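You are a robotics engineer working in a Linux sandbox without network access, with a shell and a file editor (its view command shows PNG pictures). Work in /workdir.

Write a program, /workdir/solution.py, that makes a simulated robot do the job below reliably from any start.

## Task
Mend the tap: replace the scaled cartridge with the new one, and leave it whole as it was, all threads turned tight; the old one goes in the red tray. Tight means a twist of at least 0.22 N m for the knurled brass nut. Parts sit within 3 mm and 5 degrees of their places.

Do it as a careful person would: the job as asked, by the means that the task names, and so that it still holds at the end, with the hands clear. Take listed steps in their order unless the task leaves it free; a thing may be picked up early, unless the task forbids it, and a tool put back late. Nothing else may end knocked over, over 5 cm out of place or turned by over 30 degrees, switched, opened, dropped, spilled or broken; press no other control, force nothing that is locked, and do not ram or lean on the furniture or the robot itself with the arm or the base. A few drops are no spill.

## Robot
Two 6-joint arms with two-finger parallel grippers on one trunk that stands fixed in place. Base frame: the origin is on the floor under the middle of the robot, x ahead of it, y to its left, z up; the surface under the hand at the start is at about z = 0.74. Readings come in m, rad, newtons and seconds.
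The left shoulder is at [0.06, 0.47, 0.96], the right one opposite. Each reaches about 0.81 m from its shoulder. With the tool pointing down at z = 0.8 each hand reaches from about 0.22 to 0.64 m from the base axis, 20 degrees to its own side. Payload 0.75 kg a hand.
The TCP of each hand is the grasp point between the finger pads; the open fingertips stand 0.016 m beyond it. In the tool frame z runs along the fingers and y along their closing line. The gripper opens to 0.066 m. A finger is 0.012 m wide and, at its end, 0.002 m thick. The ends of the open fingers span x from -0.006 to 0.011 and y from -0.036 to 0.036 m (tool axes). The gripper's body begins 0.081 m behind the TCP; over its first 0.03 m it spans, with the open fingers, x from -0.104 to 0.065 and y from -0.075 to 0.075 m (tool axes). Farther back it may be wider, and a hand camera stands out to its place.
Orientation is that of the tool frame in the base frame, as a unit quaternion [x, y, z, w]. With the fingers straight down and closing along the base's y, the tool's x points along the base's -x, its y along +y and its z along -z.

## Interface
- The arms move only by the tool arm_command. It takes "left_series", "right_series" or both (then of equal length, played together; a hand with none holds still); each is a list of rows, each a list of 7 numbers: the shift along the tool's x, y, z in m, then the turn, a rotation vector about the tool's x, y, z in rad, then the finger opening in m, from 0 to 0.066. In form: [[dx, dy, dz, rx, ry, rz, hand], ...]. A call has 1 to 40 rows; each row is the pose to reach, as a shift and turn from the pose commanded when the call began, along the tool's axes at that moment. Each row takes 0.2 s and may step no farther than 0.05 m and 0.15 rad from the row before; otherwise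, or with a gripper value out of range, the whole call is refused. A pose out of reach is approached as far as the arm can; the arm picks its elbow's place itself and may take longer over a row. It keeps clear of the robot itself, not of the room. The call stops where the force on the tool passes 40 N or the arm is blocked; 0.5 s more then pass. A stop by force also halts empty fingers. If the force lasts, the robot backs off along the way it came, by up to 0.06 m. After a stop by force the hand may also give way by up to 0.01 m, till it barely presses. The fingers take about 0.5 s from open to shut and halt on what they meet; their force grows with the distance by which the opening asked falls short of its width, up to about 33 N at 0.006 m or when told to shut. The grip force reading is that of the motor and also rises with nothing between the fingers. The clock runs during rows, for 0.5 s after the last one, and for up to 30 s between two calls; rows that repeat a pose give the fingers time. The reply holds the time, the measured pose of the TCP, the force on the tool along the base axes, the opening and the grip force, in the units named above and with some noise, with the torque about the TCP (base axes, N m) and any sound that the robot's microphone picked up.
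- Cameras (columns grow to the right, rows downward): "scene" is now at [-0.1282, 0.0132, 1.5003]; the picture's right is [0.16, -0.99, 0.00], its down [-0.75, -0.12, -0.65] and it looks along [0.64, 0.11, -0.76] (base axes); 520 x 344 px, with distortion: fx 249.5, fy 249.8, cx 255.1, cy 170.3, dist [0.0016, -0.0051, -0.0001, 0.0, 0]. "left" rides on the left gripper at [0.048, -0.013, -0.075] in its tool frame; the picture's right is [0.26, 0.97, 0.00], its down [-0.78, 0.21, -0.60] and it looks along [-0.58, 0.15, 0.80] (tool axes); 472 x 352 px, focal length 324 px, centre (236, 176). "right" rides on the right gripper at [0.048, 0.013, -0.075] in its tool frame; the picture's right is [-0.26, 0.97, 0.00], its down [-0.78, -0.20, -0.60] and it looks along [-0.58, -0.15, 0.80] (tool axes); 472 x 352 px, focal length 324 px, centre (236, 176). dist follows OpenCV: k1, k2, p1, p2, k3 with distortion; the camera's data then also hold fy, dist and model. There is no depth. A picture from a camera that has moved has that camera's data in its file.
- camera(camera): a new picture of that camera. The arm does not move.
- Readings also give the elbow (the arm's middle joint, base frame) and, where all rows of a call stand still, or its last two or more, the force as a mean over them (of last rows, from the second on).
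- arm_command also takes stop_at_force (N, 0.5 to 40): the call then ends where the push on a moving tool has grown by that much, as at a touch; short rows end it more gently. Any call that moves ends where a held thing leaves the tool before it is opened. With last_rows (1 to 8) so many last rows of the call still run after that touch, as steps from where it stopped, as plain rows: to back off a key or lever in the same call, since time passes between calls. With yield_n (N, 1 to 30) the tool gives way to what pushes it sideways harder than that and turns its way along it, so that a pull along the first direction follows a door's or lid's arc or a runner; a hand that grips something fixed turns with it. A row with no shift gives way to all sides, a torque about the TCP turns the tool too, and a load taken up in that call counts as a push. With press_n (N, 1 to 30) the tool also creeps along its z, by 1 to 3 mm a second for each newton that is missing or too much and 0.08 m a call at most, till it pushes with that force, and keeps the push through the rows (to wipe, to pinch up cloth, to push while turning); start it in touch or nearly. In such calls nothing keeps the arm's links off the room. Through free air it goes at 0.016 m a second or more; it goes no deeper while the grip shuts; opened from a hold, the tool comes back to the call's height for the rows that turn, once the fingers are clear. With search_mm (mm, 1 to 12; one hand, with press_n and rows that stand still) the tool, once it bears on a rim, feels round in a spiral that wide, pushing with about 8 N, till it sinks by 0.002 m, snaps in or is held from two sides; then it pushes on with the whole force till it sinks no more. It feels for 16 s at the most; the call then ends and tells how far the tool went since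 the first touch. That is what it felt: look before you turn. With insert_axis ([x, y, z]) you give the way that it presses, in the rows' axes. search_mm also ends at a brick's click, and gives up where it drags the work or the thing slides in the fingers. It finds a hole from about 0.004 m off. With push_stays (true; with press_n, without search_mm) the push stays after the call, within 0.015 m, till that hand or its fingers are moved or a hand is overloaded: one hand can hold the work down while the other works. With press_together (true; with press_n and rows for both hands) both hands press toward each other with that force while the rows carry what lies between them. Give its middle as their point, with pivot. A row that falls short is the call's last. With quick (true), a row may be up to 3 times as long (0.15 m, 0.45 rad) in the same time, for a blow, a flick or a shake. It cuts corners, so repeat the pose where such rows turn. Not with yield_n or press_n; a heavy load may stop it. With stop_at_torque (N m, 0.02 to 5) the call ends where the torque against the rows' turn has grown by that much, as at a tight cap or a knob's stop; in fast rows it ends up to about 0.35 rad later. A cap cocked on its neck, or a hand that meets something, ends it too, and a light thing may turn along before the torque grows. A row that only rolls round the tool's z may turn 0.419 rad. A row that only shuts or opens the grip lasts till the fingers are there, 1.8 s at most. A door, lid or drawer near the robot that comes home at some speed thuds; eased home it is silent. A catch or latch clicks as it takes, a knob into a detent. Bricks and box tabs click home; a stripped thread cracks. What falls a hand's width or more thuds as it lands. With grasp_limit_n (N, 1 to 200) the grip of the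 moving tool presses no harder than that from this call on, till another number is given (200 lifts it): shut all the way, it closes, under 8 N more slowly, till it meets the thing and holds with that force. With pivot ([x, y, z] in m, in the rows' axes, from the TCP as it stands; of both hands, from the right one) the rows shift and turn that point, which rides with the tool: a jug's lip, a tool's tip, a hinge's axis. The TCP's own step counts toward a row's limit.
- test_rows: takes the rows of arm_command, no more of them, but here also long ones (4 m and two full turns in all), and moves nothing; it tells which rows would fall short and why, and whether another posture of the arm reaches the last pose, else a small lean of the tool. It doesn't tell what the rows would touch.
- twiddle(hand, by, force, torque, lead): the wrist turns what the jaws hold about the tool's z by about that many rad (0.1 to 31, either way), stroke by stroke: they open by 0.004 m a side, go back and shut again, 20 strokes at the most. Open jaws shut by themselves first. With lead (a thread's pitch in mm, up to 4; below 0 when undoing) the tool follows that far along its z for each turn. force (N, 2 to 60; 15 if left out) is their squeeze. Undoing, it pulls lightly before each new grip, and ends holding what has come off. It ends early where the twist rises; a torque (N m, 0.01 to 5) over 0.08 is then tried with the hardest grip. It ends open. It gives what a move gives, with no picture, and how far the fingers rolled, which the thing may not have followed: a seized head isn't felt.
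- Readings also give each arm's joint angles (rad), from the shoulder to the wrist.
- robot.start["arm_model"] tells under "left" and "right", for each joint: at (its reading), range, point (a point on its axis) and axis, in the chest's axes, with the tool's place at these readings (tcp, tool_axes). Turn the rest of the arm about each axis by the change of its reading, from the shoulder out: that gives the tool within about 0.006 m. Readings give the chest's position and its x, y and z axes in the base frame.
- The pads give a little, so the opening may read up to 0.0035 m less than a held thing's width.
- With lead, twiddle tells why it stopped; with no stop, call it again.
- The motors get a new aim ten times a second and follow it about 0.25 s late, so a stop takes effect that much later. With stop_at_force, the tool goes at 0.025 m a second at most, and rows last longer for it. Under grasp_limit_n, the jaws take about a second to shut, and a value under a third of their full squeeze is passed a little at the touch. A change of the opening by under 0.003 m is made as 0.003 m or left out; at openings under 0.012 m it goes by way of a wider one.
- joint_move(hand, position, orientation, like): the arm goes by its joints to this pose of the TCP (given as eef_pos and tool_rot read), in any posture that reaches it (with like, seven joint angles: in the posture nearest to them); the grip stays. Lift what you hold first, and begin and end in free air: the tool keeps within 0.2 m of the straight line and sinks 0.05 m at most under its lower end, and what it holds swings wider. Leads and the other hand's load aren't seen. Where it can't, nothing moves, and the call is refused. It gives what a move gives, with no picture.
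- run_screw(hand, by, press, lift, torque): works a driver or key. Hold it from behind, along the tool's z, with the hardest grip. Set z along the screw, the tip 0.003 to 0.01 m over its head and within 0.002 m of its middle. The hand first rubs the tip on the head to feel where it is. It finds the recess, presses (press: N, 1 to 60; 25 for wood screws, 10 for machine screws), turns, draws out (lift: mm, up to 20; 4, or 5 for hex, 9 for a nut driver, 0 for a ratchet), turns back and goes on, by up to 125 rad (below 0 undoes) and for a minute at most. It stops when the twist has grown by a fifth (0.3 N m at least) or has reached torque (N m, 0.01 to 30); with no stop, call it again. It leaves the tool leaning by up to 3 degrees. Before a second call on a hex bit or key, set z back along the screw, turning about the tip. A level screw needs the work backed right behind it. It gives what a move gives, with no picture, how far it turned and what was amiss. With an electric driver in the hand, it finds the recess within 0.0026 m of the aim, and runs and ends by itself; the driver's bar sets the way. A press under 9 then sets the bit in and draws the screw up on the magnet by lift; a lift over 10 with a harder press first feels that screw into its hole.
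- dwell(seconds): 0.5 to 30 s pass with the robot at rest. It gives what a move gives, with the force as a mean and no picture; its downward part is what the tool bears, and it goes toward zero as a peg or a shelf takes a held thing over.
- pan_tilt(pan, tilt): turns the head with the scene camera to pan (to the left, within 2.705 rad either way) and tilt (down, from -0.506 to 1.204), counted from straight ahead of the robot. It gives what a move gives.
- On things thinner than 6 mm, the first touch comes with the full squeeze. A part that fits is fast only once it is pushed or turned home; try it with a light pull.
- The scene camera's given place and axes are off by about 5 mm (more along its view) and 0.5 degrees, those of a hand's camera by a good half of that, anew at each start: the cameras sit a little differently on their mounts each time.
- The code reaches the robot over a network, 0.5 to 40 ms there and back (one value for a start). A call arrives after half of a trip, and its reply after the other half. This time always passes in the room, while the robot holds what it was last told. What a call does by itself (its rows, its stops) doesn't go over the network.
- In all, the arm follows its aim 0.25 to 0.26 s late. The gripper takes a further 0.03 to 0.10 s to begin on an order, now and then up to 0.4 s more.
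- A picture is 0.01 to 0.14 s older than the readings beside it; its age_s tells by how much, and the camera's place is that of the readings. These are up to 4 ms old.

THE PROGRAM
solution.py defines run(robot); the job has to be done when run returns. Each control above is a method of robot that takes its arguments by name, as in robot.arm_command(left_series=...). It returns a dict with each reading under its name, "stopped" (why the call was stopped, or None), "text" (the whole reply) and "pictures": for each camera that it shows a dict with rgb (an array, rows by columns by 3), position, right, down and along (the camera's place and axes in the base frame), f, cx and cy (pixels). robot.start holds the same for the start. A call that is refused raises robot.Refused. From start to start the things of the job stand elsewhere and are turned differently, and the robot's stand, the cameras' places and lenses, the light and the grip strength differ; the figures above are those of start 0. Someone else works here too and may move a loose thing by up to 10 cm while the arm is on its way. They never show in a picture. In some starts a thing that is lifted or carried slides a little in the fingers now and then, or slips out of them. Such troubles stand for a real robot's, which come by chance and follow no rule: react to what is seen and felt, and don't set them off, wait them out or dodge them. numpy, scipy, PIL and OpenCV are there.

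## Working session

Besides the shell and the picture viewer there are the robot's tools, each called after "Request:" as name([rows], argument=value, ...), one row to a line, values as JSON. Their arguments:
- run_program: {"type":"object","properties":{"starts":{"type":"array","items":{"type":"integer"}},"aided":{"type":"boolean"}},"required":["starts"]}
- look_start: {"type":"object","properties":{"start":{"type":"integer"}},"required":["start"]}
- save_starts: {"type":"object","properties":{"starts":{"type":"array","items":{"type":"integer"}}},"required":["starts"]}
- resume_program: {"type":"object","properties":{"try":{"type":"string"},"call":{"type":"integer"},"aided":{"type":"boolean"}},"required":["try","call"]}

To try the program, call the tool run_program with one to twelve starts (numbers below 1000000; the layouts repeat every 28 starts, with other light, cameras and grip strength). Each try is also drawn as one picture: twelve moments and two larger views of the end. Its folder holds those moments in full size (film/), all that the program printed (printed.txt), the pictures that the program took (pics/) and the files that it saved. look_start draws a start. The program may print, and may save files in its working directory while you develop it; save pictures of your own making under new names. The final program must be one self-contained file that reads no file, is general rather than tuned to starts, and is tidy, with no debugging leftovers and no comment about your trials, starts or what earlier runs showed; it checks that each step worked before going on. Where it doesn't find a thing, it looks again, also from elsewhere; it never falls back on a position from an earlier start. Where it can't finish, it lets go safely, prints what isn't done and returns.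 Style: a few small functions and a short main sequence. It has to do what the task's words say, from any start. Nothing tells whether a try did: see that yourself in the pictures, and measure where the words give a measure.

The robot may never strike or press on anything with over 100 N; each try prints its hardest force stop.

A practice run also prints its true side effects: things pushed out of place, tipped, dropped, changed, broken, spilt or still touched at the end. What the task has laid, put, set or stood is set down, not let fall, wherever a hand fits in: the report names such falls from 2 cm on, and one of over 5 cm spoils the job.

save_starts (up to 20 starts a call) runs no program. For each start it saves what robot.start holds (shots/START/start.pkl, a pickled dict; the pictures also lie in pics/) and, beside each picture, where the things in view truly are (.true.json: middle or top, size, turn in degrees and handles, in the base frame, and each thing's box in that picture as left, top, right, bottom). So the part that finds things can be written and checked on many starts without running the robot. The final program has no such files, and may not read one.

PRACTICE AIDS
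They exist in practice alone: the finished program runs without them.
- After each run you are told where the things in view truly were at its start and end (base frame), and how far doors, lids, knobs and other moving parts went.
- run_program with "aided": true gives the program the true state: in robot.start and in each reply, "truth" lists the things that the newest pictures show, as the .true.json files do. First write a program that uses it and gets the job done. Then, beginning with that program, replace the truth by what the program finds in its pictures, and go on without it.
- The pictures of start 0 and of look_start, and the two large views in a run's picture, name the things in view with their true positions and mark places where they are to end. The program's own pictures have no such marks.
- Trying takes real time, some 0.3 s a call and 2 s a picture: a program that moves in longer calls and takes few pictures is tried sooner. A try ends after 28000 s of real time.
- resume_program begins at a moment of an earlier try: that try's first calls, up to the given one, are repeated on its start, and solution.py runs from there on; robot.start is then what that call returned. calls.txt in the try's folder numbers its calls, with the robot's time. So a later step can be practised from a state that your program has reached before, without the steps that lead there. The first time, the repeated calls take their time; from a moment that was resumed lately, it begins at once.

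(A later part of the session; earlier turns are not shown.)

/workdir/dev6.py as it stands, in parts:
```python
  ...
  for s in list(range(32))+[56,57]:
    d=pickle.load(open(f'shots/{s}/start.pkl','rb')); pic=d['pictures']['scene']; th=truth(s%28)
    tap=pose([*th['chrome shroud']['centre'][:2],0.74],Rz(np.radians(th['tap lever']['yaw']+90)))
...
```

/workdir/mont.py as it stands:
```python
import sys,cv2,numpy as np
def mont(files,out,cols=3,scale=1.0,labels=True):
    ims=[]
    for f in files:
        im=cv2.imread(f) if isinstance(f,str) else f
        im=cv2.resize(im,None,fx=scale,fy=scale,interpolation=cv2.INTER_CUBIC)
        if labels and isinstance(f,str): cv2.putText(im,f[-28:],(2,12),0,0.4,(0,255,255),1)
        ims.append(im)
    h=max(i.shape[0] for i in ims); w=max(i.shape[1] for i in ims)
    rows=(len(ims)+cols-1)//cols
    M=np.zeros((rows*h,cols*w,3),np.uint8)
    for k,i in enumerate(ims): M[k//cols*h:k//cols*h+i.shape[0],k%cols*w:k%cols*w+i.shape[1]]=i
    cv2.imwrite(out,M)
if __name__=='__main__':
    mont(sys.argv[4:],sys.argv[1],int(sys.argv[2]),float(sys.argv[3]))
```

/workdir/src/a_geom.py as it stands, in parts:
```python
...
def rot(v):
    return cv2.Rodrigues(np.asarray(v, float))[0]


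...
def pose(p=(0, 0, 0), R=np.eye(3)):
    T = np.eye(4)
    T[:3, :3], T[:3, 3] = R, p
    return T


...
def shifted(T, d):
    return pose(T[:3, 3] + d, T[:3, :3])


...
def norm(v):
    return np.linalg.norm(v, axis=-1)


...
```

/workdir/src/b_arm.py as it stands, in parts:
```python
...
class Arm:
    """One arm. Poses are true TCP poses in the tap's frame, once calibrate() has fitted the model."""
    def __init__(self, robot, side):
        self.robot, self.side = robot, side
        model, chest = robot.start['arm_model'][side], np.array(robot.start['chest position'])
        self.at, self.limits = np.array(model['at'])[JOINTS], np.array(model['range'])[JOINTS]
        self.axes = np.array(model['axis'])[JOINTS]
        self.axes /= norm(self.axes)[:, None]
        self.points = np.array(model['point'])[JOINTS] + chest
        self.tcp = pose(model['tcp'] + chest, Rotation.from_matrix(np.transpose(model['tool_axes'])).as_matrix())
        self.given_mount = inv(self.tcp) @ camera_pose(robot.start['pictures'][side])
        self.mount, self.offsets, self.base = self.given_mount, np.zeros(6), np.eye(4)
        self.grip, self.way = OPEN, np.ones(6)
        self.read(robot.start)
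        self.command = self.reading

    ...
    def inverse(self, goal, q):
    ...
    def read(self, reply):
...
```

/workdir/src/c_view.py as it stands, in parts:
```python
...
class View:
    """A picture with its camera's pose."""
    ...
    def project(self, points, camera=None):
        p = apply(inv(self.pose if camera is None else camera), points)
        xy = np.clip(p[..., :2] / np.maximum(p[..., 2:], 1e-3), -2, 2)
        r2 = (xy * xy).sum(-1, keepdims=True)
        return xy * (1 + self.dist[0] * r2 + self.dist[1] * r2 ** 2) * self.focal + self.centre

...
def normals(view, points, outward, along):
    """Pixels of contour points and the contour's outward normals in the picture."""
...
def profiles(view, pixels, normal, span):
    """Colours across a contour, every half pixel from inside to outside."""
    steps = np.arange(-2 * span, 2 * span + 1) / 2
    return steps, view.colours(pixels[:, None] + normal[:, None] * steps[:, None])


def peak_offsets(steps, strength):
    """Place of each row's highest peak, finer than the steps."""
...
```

Request:
run_program(starts=[0,9])

```text
start 0: the program ran to its end; ended at 98 s after 73 calls; force stops 0; side effects: none; picture: runs/009_start0/film.png
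truly, at the start (base frame, m): new cartridge middle [0.29, -0.004, 0.774], turned 75.0 degrees; chrome shroud middle [0.412, 0.03, 0.831], turned -90.0 degrees; tap lever middle [0.378, 0.03, 0.866], turned -90.0 degrees; red tray top [0.349, 0.229, 0.744], turned -123.0 degrees; red tray middle [0.349, 0.229, 0.752], turned -123.0 degrees; leaflet middle [0.634, 0.014, 0.873], turned -97.0 degrees
truly, at the end (base frame, m): new cartridge middle [0.29, -0.004, 0.774], turned 75.0 degrees; chrome shroud middle [0.412, 0.03, 0.831], turned -90.0 degrees; tap lever middle [0.378, 0.03, 0.866], turned -90.0 degrees; red tray top [0.349, 0.229, 0.744], turned -123.0 degrees; valve head middle [0.337, 0.521, 0.767], turned -92.0 degrees; valve head middle [0.417, 0.47, 0.767], turned -90.0 degrees; valve head middle [0.417, 0.55, 0.767], turned -90.0 degrees; red tray middle [0.349, 0.229, 0.752], turned -123.0 degrees; thermometer middle [0.507, 0.48, 0.76], turned -90.0 degrees; air vent middle [0.507, 0.55, 0.783], turned -90.0 degrees; drilled block middle [0.507, 0.515, 0.751], turned -90.0 degrees
[0.408 0.024 0.74 ] 0.0
calib left 5 60.0 0.09980700293859625 [-0.05  0.72 -0.41 -0.27 -0.77 -2.62] [-0.0022 -0.0039 -0.0003] [0.4166 0.03   0.7365]
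go t28.0 p[-1.000e-01 -2.400e+00  2.084e+02] tilt[1.7 0.4] yaw-0.3 F[-15.5  18.3  -4.2] M[-0.19 -0.22  0.01] w66.1 ff0.0 err[-0.1 -2.4  8.4] [ 0.4 -1.7 -0.3]
settle False 6 t33.7 p[  1.4  -2.2 204.8] tilt[ 0.7 -0.9] yaw-0.1 F[ 16.3 -18.5   2.8] M[0.27 0.16 0.02] w66.1 ff0.0 err[ 1.4 -2.2  4.8] [-0.9 -0.7 -0.1]
go t34.8 p[  0.5  -1.  175.4] tilt[1.2 0.4] yaw-0.1 F[ 3.7 -4.6  3. ] M[ 0.16  0.18 -0.02] w66.1 ff0.1 err[ 0.5 -1.   5.4] [ 0.4 -1.2 -0.1]
settle False 6 t40.3 p[ -0.4  -0.2 171.1] tilt[ 0.  -0.1] yaw0.3 F[-3.   5.4  0.3] M[-0.1  -0.18 -0.05] w66.1 ff0.0 err[-0.4 -0.2  1.1] [-0.1 -0.   0.3]
go t41.2 p[ -2.4  -1.6 193.3] tilt[0.9 0.6] yaw-0.3 F[-11.3  15.6  -6.4] M[-0.26 -0.11 -0.01] w66.1 ff0.1 err[-2.4 -1.6  3.3] [ 0.6 -0.9 -0.3]
settle False 6 t46.6 p[ -0.7   1.  188.8] tilt[-0.4  0.3] yaw-0.1 F[-12.3  14.2  -3.9] M[-0.2  -0.21 -0.07] w66.1 ff0.1 err[-0.7  1.  -1.2] [ 0.3  0.4 -0.1]
go t48.2 p[-99.6  -2.6 195.5] tilt[1.5 0.3] yaw-0.3 F[  9.8 -15.9   1.6] M[ 0.19  0.22 -0.02] w66.1 ff0.0 err[ 0.4 -2.6  5.5] [ 0.3 -1.5 -0.3]
settle False 6 t53.6 p[-1.003e+02 -1.000e-01  1.907e+02] tilt[ 0.2 -0.4] yaw0.2 F[ 2.9 -4.5 -2.5] M[-0.18 -0.2   0.  ] w66.1 ff0.1 err[-0.3 -0.1  0.7] [-0.4 -0.2  0.2]
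go t55.3 p[ -1.3  -1.9 198.6] tilt[1.4 0.3] yaw-0.1 F[-15.1  17.1  -4.9] M[-0.28 -0.12  0.03] w66.1 ff0.0 err[-1.3 -1.9  8.6] [ 0.3 -1.4 -0.1]
settle False 6 t60.9 p[  0.7   1.  192.6] tilt[ 0.2 -0.2] yaw0.0 F[-3.1  2.7 -0.2] M[-0.01  0.03 -0.02] w66.1 ff0.0 err[0.7 1.  2.6] [-0.2 -0.2  0. ]
go t62.0 p[  1.   -1.1 171.7] tilt[1.6 0.4] yaw-0.4 F[ 4.5 -4.3  4.4] M[ 0.2   0.27 -0.02] w66.1 ff0.0 err[ 1.  -1.1  6.7] [ 0.4 -1.6 -0.5]
settle False 6 t67.7 p[ -0.2   1.1 164.8] tilt[0.  0.1] yaw0.0 F[-11.7  14.1  -3.5] M[-0.21 -0.1  -0.01] w66.1 ff0.1 err[-0.2  1.1 -0.2] [ 0.1 -0.   0. ]
calib right 6 71.83333333333333 0.24579639216457883 [-0.11 -0.62  0.57  3.13  0.01  1.79] [0.0026 0.0007 0.0061] [0.402  0.0369 0.7398]

start 9: the program ran to its end; ended at 84 s after 68 calls; force stops 0; side effects: none; picture: runs/009_start9/film.png
truly, at the start (base frame, m): new cartridge middle [0.411, -0.146, 0.774], turned 159.0 degrees; chrome shroud middle [0.462, 0.03, 0.831], turned -90.0 degrees; tap lever middle [0.428, 0.03, 0.866], turned -90.0 degrees; red tray top [0.349, 0.233, 0.744], turned -95.0 degrees; red tray middle [0.349, 0.233, 0.752], turned -95.0 degrees; valve head middle [0.467, 0.47, 0.767], turned -90.0 degrees; valve head middle [0.387, 0.51, 0.767], turned -90.0 degrees; leaflet middle [0.681, 0.11, 0.873], turned -98.0 degrees; thermometer middle [0.557, 0.48, 0.76], turned -90.0 degrees
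truly, at the end (base frame, m): new cartridge middle [0.411, -0.146, 0.774], turned 159.0 degrees; chrome shroud middle [0.462, 0.03, 0.831], turned -90.0 degrees; tap lever middle [0.428, 0.03, 0.866], turned -90.0 degrees; red tray top [0.349, 0.233, 0.744], turned -95.0 degrees; valve head middle [0.387, 0.51, 0.767], turned -90.0 degrees; valve head middle [0.467, 0.47, 0.767], turned -90.0 degrees; valve head middle [0.467, 0.55, 0.767], turned -90.0 degrees; leaflet middle [0.681, 0.11, 0.873], turned -98.0 degrees; red tray middle [0.349, 0.233, 0.752], turned -95.0 degrees; thermometer middle [0.557, 0.48, 0.76], turned -90.0 degrees; air vent middle [0.557, 0.55, 0.783], turned -90.0 degrees; drilled block middle [0.557, 0.515, 0.751], turned -90.0 degrees
[0.464 0.028 0.74 ] 0.0
calib left 6 72.66666666666667 0.131318066800999 [-0.11 -0.14 -0.15  4.01  1.02 -0.55] [-0.0013 -0.0023  0.0066] [0.4494 0.0185 0.7422]
go t25.5 p[ -1.1   0.4 200.3] tilt[9.2 0.2] yaw0.1 F[-11.9  13.6  -3.3] M[-0.06 -0.    0.03] w65.9 ff0.0 err[-1.1  0.4  0.3] [ 0.1 -0.   0.1]
settle False 6 t31.2 p[ -0.7   0.9 195.9] tilt[8.7 0.6] yaw0.1 F[-0.   1.7 -5.6] M[-0.11 -0.19 -0.05] w65.9 ff0.0 err[-0.7  0.9 -4.1] [0.6 0.4 0.1]
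go t32.4 p[-1.000e+00 -1.000e-01  1.682e+02] tilt[5.7 0.3] yaw0.1 F[-12.3  14.4  -2.8] M[-0.12 -0.18  0.  ] w65.9 ff0.1 err[-1.  -0.1 -1.8] [ 0.3 -0.   0.1]
settle True 5 t37.1 p[ -0.4  -0.2 169.9] tilt[5.6 0. ] yaw-0.5 F[ 6.7 -9.3  2.5] M[0.21 0.11 0.06] w65.9 ff0.2 err[-0.4 -0.2 -0.1] [ 0.   0.1 -0.5]
go t38.0 p[ -0.2  -0.  190.7] tilt[7.8 0.1] yaw-0.0 F[ 3.  -3.5 -3.9] M[-0.24 -0.07 -0.01] w65.9 ff0.1 err[-0.2 -0.   0.7] [ 0.1  0.2 -0. ]
settle True 1 t38.9 p[ 1.000e-01 -3.000e-01  1.903e+02] tilt[ 8.3 -0.3] yaw0.1 F[ 16.5 -18.2   1.6] M[0.19 0.18 0.01] w65.9 ff0.1 err[ 0.1 -0.3  0.3] [-0.3 -0.3  0.1]
go t40.6 p[-9.950e+01 -1.000e-01  1.908e+02] tilt[0.2 0. ] yaw0.1 F[ 12.  -16.4   1.1] M[0.27 0.1  0.  ] w65.9 ff0.0 err[ 0.5 -0.1  0.8] [ 0.  -0.2  0.1]
settle False 6 t46.2 p[-100.1   -0.6  190.7] tilt[ 0.3 -0.3] yaw-0.1 F[  9.6 -12.9  -0.3] M[-0.15 -0.17 -0.04] w65.9 ff0.1 err[-0.1 -0.6  0.7] [-0.3 -0.3 -0.1]
go t47.9 p[  0.5   0.7 190.5] tilt[ 7.8 -0. ] yaw0.1 F[-5.5  6.7  0.3] M[-0.    0.08  0.02] w65.9 ff0.1 err[0.5 0.7 0.5] [-0.   0.2  0.1]
settle False 6 t53.7 p[  0.5  -0.7 191.3] tilt[ 8.3 -0.5] yaw0.0 F[ 13.2 -15.3   1.3] M[0.23 0.08 0.1 ] w65.9 ff0.0 err[ 0.5 -0.7  1.3] [-0.5 -0.3  0. ]
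go t54.8 p[-1.000e-01 -1.100e+00  1.629e+02] tilt[ 5.6 -0.1] yaw-0.3 F[-5.4  6.1  1.2] M[-0.13 -0.   -0.01] w65.9 ff0.1 err[-0.1 -1.1 -2.1] [-0.1  0.1 -0.3]
settle False 6 t60.4 p[-1.000e-01  3.000e-01  1.673e+02] tilt[5.9 0.2] yaw0.2 F[-9.  10.1 -0.6] M[-0.08  0.04  0.  ] w65.9 ff0.0 err[-0.1  0.3  2.3] [ 0.2 -0.1  0.2]
calib right 5 48.8 0.06885404044831742 [-0.12  0.   -0.04  2.86  0.41 -0.18] [ 0.0023 -0.0024  0.0021] [0.4531 0.038  0.7405]
```

```bash
cd /workdir; cat > devlib.py <<'E'
import glob,pickle,sys
for f in sorted(glob.glob('/workdir/src/*.py')): exec(compile(open(f).read(),f,'exec'))
from mont import mont
np.set_printoptions(precision=4,suppress=True,linewidth=220)
class Fake:
    def __init__(s,start): s.start=start
def load(run): return pickle.load(open(f'/workdir/runs/{run}/log.pkl','rb'))
E
python3 - <<'E'
from devlib import *
for run in ('009_start0','009_start9'):
  L=load(run); a=Arm(Fake(L[0][2]),'left'); cmd=None;k=0
  for i,(n,kw,r) in enumerate(L[1:]):
    if n=='joint_move' and kw['hand']=='left': cmd=pose(kw['position'],Rotation.from_quat(kw['orientation']).as_matrix())
    elif 'left_series' in kw: row=np.array(kw['left_series'][-1]); cmd=cmd@pose(row[:3],rot(row[3:6]))
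    else: continue
    q0=a.q; a.read(r); qc=a.inverse(cmd,a.q); k+=1
    if k<22: print(i,n[:5],len(kw.get('left_series',[])),'dq',((a.q-q0)*1000).round(0),'lag',((qc-a.q)*1000).round(0),a.q[2].round(2),[l for l in r['text'].split('\n') if not l.startswith(('t:','left','right','chest','head'))])
E
python3 mont.py v/a.png 3 1 $(ls runs/009_start0/film/*.png | head -12 | awk 'NR%2==1')
```

```text
0 joint 0 dq [-621. -453.  605.    0. -138. -621.] lag [ -4. -22.   4.  -1.  -4.  -4.] 2.01 []
5 arm_c 17 dq [ 741.  997. -956.   10.   89. -170.] lag [ 2. -7. -8.  1. -1. -1.] 1.06 []
7 arm_c 8 dq [-211. -120.  318.   -2. -339. -875.] lag [ -1. -41.  -5.   1.   1.   1.] 1.38 []
9 arm_c 8 dq [  52.  282. -522. -200.  270. -653.] lag [ 2. -8. -9. -4. -1. -7.] 0.85 []
11 arm_c 40 dq [  64.  383. -570.  104.  479. 1008.] lag [  12. -672. 1092.  129. -959.  544.] 0.28 []
12 arm_c 40 dq [-1077.  -228.  2003.  1586.  -649. -2322.] lag [ 1112.   443. -2037. -1326.   914.  3484.] 2.29 ['the left wrist leant on something, up to 34 N', 'stops so far: 1', 'stopped in row 16 (left hand): the arm was blocked; the commanded pose is now the measured one']
14 arm_c 19 dq [ 1351.  -226. -1271. -1566.    25.  3862.] lag [  -71.   940.  1339.  2930. -1225.  3608.] 1.02 ['stops so far: 1']
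16 arm_c 7 dq [-251.  254. -429.   44.  181. -153.] lag [ -72.  832.  501.   73. 6425.  475.] 0.59 ['stops so far: 1']
17 arm_c 2 dq [-12.  -0.  21.  29.  -9.   1.] lag [ -69.  917.  304.   66. 6625.  513.] 0.61 ['stops so far: 1']
18 arm_c 2 dq [-2.  6.  5.  1. -5. -2.] lag [ 2935.  2705.  -363.   935.  1695. -1659.] 0.61 ['stops so far: 1']
19 arm_c 2 dq [ 0. -4. -6.  2. 11. -5.] lag [ -67.  959.  217.   71. 6686.  519.] 0.61 ['stops so far: 1']
20 arm_c 2 dq [  1.   7.   5.  -2. -13.   0.] lag [ 2928.  2729.  -362.   817.  1726. -1774.] 0.61 ['stops so far: 1']
21 arm_c 2 dq [  5. -10.   8.  -5.   8.   4.] lag [   -4.   549.  1763.  1997.  4577. -1707.] 0.62 ['stops so far: 1']
22 arm_c 2 dq [ -3.  -6.  -8.   3. -16.  -3.] lag [ -58.  616.  977.   17. 5857.  435.] 0.61 ['stops so far: 1']
23 arm_c 3 dq [  7.  -4. 106. -20. -89.   6.] lag [ -59.  683.  700.   72. 6283.  483.] 0.72 ['stops so far: 1']
24 arm_c 2 dq [ -4.  -1.  21.  15. -14.  -6.] lag [ -42.  443. 1301.   27. 5580.  416.] 0.74 ['stops so far: 1']
25 arm_c 2 dq [-4. -1. -4.  6. -0.  2.] lag [ -61.  706.  620.   55. 6363.  496.] 0.74 ['stops so far: 1']
26 arm_c 2 dq [-0.  2.  3. -5. -2. -0.] lag [ -40.  439. 1291.   26. 5601.  418.] 0.74 ['stops so far: 1']
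27 arm_c 2 dq [ 0.  1. -5.  8. 13. -4.] lag [ -60.  544. 1015.   51. 5887.  469.] 0.73 ['stops so far: 1']
28 arm_c 2 dq [ 1. -1. -2. -6. -9.  1.] lag [ -56.  710.  618.   57. 6364.  496.] 0.73 ['stops so far: 1']
29 arm_c 2 dq [ 0. -1.  1.  2.  4.  6.] lag [ -46.  459. 1437.   84. 5257.  367.] 0.73 ['stops so far: 1']
0 joint 0 dq [-463. -565.  564.   -2.   12. -459.] lag [ -3. -26.   4.   1.   0.  -5.] 2.01 []
5 arm_c 17 dq [  660.  1154. -1231.    10.   208.  -171.] lag [  1.  -6. -10.   3.   1.  -5.] 0.78 []
7 arm_c 8 dq [-140. -166.  391.  -76. -378. -859.] lag [ -6. -48.   4.   2.  -7.  -7.] 1.17 []
9 arm_c 8 dq [  46.  265. -505. -196.  226. -679.] lag [ -0.  -6. -14.   1.   1.  -3.] 0.67 []
11 arm_c 20 dq [  81.  102.  -49.  397.  -22. 2203.] lag [  2. -55.   6.   4.  -9.   0.] 0.62 []
13 arm_c 8 dq [  48. -136.  107.  -15. -221.  725.] lag [  4. -48. -11.  -3.   5.   5.] 0.72 []
15 arm_c 8 dq [ 164.  109. -169. -228.  272. -423.] lag [  4. -12.   1.  -4.  -7.   3.] 0.56 []
17 arm_c 7 dq [-189.  119. -135.  -85.  -76. -162.] lag [ -4.   2. -29.  -0.   9.  -8.] 0.42 []
18 arm_c 2 dq [ -3.  15. -27.   5.  11. -10.] lag [ -3.  -4. -18.   1.   3.  -2.] 0.39 []
19 arm_c 2 dq [  1.  -4.  26.  -3. -18.  10.] lag [  1.  -1. -46.  -2.  22.  -2.] 0.42 []
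20 arm_c 2 dq [ -0.   2. -24.  -0.  18.  -6.] lag [  1.  -3. -42.  -2.  20.  -6.] 0.4 []
21 arm_c 2 dq [-0.  1. -3.  2.  3. -1.] lag [  2.  -4. -40.   1.  16.   1.] 0.39 []
22 arm_c 2 dq [  1.  10. -44.  -4.  16.  -0.] lag [  2. -14.   4.   0.  -7.   2.] 0.35 []
23 arm_c 2 dq [ -0.  -6.  49.   2. -15.   4.] lag [  2. -64.  20.   6. -18.   1.] 0.4 []
24 arm_c 3 dq [-13.  30.  30.  45. -31.  -2.] lag [ -5.  -4. -14.   6.   1.  -8.] 0.43 []
25 arm_c 2 dq [ -3.  17. -45.   7.  25.  -8.] lag [ -4. -21.  16.   3. -16.  -5.] 0.38 []
26 arm_c 2 dq [  0. -30.  80.  -4. -50.   7.] lag [ -0. -44. -21.  -0.   7.  -3.] 0.46 []
27 arm_c 2 dq [ -1.  17. -67.   5.  46. -11.] lag [ 1. -7. -8. -1. -2. -1.] 0.4 []
28 arm_c 2 dq [  1.   1.  43.  -6. -33.  16.] lag [  2.  -8. -25.  -3.  10.  -4.] 0.44 []
29 arm_c 2 dq [  1.  -2. -23.   3.  18. -16.] lag [  1.  -6. -37.  -0.  19.  -1.] 0.42 []
30 arm_c 2 dq [ 10. -20. -29. -31.  25.  10.] lag [  3. -67.  13.  -4. -13.   6.] 0.39 []
```

View /workdir/v/a.png

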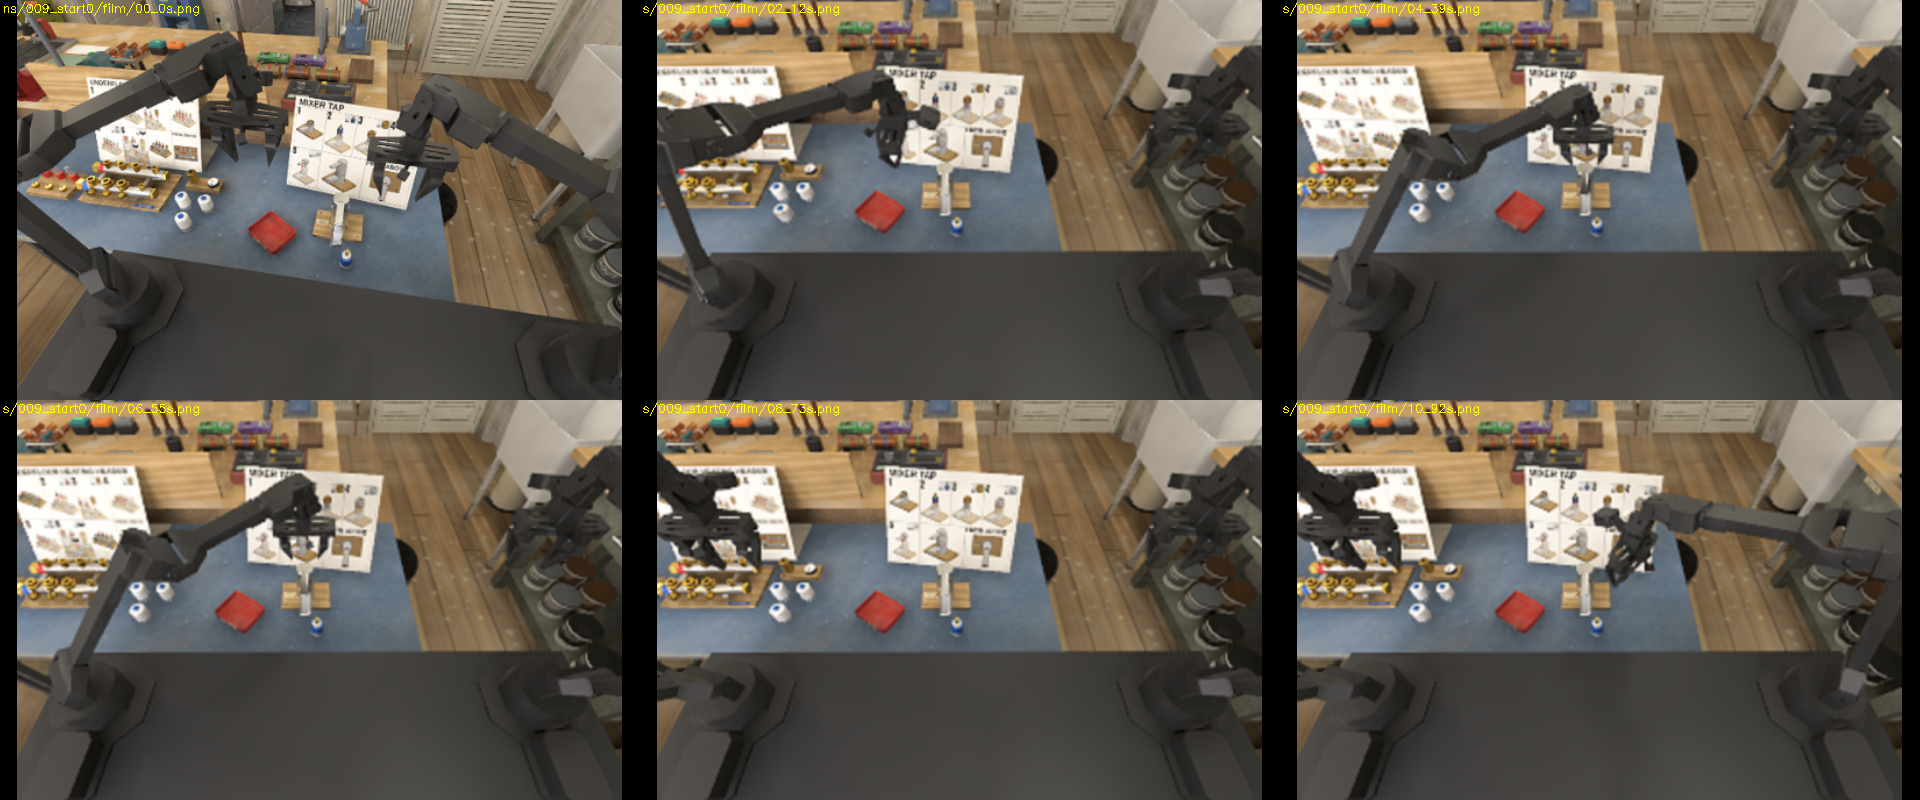

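```bash
cd /workdir; python3 - <<'E'
from devlib import *
ims=[]
for f in ('runs/007_start0/pics/016_left.png','runs/007_start29/pics/114_right.png'):
    im=cv2.imread(f); im=(255*(im/255.)**0.55).astype(np.uint8)
    v=View(dict(rgb=im,position=[0,0,0],right=[1,0,0],down=[0,1,0],along=[0,0,1],f=323.5,cx=236,cy=176))
    st=pickle.load(open('shots/0/start.pkl','rb')); a=Arm(Fake(st),f.split('_')[-1][:-4]); v.pose=a.given_mount
    im=cv2.resize(im,None,fx=2,fy=2,interpolation=cv2.INTER_CUBIC)
    for p in v.project(np.array([[x,y,0.016] for x in (-0.006,0.011) for y in (-0.036,-0.033,0.033,0.036)]+[[0,0,0],[0,.033,0],[0,-.033,0]])): cv2.circle(im,tuple((p*2+0.5).astype(int)),2,(0,0,255),-1)
    ims.append(im)
mont(ims,'v/a.png',2)
E
```

```text
(no output)
```

View /workdir/v/a.png

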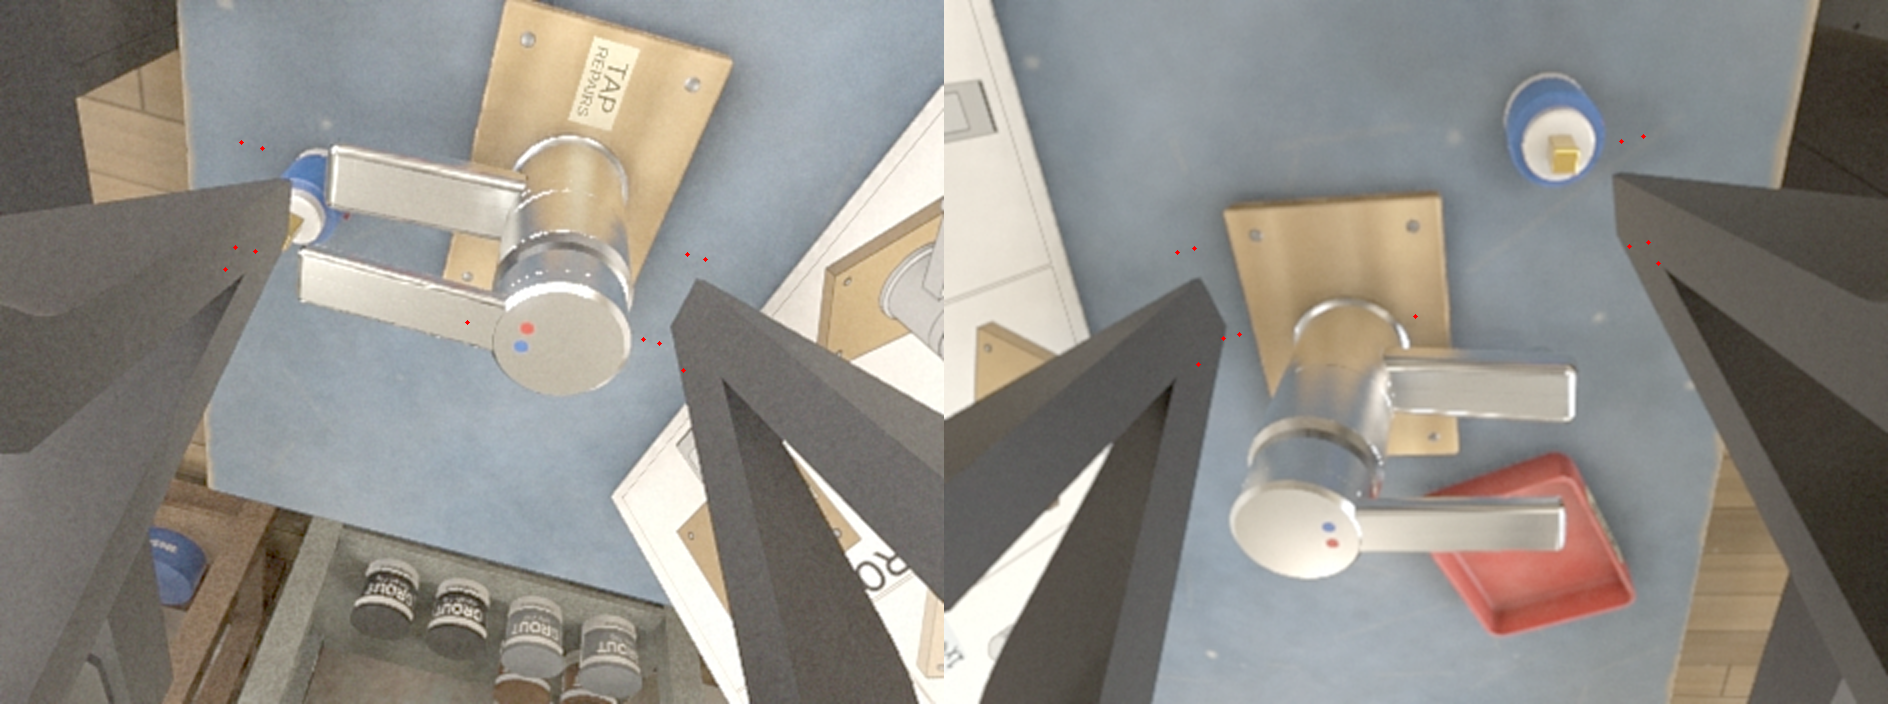

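```bash
cd /workdir; cat > dev7.py <<'E'
from devlib import *
import os
def outline(g,half):
    rows=[]
    for s in (-1,1):
        a,b,z,sa,sb=g
        c=np.array([[a+sa*0.02,s*half,z-0.02],[a,s*half,z],[b,s*half,z],[b-sb*0.02,s*half,z-0.02]])
        for p,q,out in zip(c,c[1:],([1,0,0],[0,0,1],[-1,0,0])):
            rows+=[(p+t*(q-p),out,q-p) for t in np.linspace(0.15,0.85,6)]
    return np.moveaxis(np.array(rows,float),1,0)
def edges(v,g,half,span):
    P,O,A=outline(g,half); px,n=normals(v,P,O,A/norm(A)[:,None]); steps,rgb=profiles(v,px,n,span+1)
    b=np.log(rgb.mean(-1)+10); st=b[:,4:]-b[:,:-4]
    return px+n*peak_offsets(steps[2:-2],st)[:,None],n,st.max(1)
D=[]
for s in os.listdir('shots'):
    st=pickle.load(open(f'shots/{s}/start.pkl','rb'))
    for side in ('left','right'):
        a=Arm(Fake(st),side); v=View(st['pictures'][side]); v.m=a.given_mount; v.half=a.width/2; v.t=np.zeros(3); v.side=side; v.s=s; D.append(v)
g=np.array([0.005,-0.005,0.016,0.3,0.2])
for it,span in enumerate((20,12,6,3,2,2)):
    for v in D:
        v.pose=shifted(v.m,v.t); v.e=edges(v,g,v.half,span)
    def res(v,g,t): return ((v.project(outline(g,v.half)[0],shifted(v.m,t))-v.e[0])*v.e[1]).sum(1)*(v.e[2]>0.25)
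    for k in range(3):
        for v in D: v.t=least_squares(lambda t:np.r_[res(v,g,t),t/0.02],v.t,loss='cauchy',f_scale=max(0.4,span/8),x_scale=1e-3).x
        m=np.median([v.t for v in D],0); m[1]=0
        for v in D: v.t=v.t-m
        g=least_squares(lambda g:np.concatenate([res(v,g,v.t) for v in D]),g,loss='cauchy',f_scale=max(0.4,span/8),x_scale=[1e-3]*3+[0.05]*2).x
    R=np.array([res(v,g,v.t) for v in D]); print(g,np.median(np.abs(R)))
for side in ('left','right'):
    T=np.array([v.t for v in D if v.side==side])*1000; print(side,T.mean(0),T.std(0)); print(np.median([res(v,g,v.t) for v in D if v.side==side],0).round(1))
print([(v.s,v.side,(v.t*1000).round(1)) for v in D if v.s in('0','29','9')])
E
OMP_NUM_THREADS=1 python3 dev7.py
```

```text
[ 0.01   -0.0006  0.0137  0.2838  0.1822] 0.7037988946680093
[ 0.0097 -0.0006  0.0142  0.3402  0.1825] 0.6328516491092269
[ 0.0096 -0.0006  0.0142  0.3243  0.2015] 0.38230471343203304
[ 0.0096 -0.0005  0.0143  0.3179  0.2115] 0.21676407903694467
[ 0.0096 -0.0005  0.0143  0.3168  0.2115] 0.18843416805882973
[ 0.0096 -0.0005  0.0143  0.3174  0.2115] 0.1873836303152498
left [-0.7517 -0.1937 -0.4307] [2.4021 1.6848 3.0514]
[ 0.   0.  -0.2 -1.5 -1.3 -0.4 -0.  -0.1 -0.2 -0.3 -0.3 -0.3 -0.1  0.4  0.8  1.3  1.5  1.8  0.1  0.   0.  -0.   0.2  0.5  0.1  0.1  0.1  0.1  0.1  0.1 -0.1 -0.1 -0.1 -0.1 -0.1 -0.1]
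right [ 1.066   0.1995 -0.6309] [2.5567 1.8646 2.6809]
[ 0.1  0.   0.1  0.   0.1  0.1  0.1  0.   0.1  0.1  0.1  0.1 -0.1 -0.1 -0.1 -0.  -0.1 -0.2  0.   0.  -1.3 -1.6 -1.5 -0.2 -0.1 -0.2 -0.2 -0.2 -0.3 -0.3  0.1  0.7  1.2  1.5  1.7  1.9]
[('9', 'left', array([-3. , -0.8,  3.2])), ('9', 'right', array([0.6, 1.9, 0.9])), ('29', 'left', array([ 2.4,  1. , -2.6])), ('29', 'right', array([ 3.3,  2.2, -1.8])), ('0', 'left', array([ 2.7, -4.2, -3.8])), ('0', 'right', array([-2.7,  1.2,  0.5]))]
```

```bash
cd /workdir; python3 - <<'E'
s=open('dev7.py').read()
s=s.replace("a,b,z,sa,sb=g\n","a,b,za,zb,sa,sb=g.reshape(2,6)[int(s*half>0)]\n").replace("c=np.array([[a+sa*0.02,s*half,z-0.02],[a,s*half,z],[b,s*half,z],[b-sb*0.02,s*half,z-0.02]])","y=s*abs(half); c=np.array([[a+sa*0.02,y,za-0.02],[a,y,za],[b,y,zb],[b-sb*0.02,y,zb-0.02]])")
s=s.replace("v.half=a.width/2","v.half=a.width/2*(1 if side=='left' else -1)").replace("g=np.array([0.005,-0.005,0.016,0.3,0.2])","g=np.array([0.0096,-0.0005,0.0143,0.0143,0.3,0.2]*2)").replace("x_scale=[1e-3]*3+[0.05]*2","x_scale=([1e-3]*4+[0.05]*2)*2")
s=s.replace("g=least_squares(lambda g:np.concatenate([res(v,g,v.t) for v in D])","g=least_squares(lambda g:np.concatenate([res(v,g,v.t) for v in D]+[(g[[2,3,8,9]]-0.0143)*3000])")
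open('dev7.py','w').write(s)
E
OMP_NUM_THREADS=1 python3 dev7.py | tail -8
```

```text
[ 0.0095 -0.0011  0.0149  0.0155  0.3642  0.0821  0.0096 -0.0005  0.014   0.014   0.3166  0.2117] 0.1682823341446245
[ 0.0095 -0.0011  0.0149  0.0154  0.3647  0.0823  0.0096 -0.0005  0.014   0.014   0.3164  0.2119] 0.1678015176995935
[ 0.0095 -0.0011  0.0149  0.0154  0.3646  0.082   0.0096 -0.0005  0.014   0.014   0.3165  0.2119] 0.16729113207579055
left [-0.7441 -0.0852 -0.3906] [2.2947 1.6667 3.0427]
[ 0.  -0.  -0.2 -0.2 -0.3  0.5 -0.   0.   0.  -0.1 -0.1  0.   0.   0.  -0.   0.   0.   0.1  0.1  0.  -0.1 -0.1  0.2  0.3  0.   0.   0.   0.  -0.   0.   0.1  0.  -0.  -0.  -0.   0. ]
right [ 0.9748  0.0678 -0.529 ] [2.5344 1.8493 2.6843]
[ 0.1  0.  -0.  -0.1 -0.  -0.   0.  -0.   0.   0.  -0.  -0.  -0.  -0.1 -0.1  0.  -0.  -0.   0.1  0.1  0.1 -0.1 -0.2  0.9 -0.  -0.   0.  -0.   0.   0.  -0.  -0.  -0.  -0.  -0.   0.1]
[('9', 'left', array([-2.9, -0.7,  3.3])), ('9', 'right', array([0.4, 1.7, 1. ])), ('29', 'left', array([ 2.2,  1.2, -2.5])), ('29', 'right', array([ 3.1,  2. , -1.7])), ('0', 'left', array([ 2.6, -4.1, -3.8])), ('0', 'right', array([-2.9,  1. ,  0.6]))]
```

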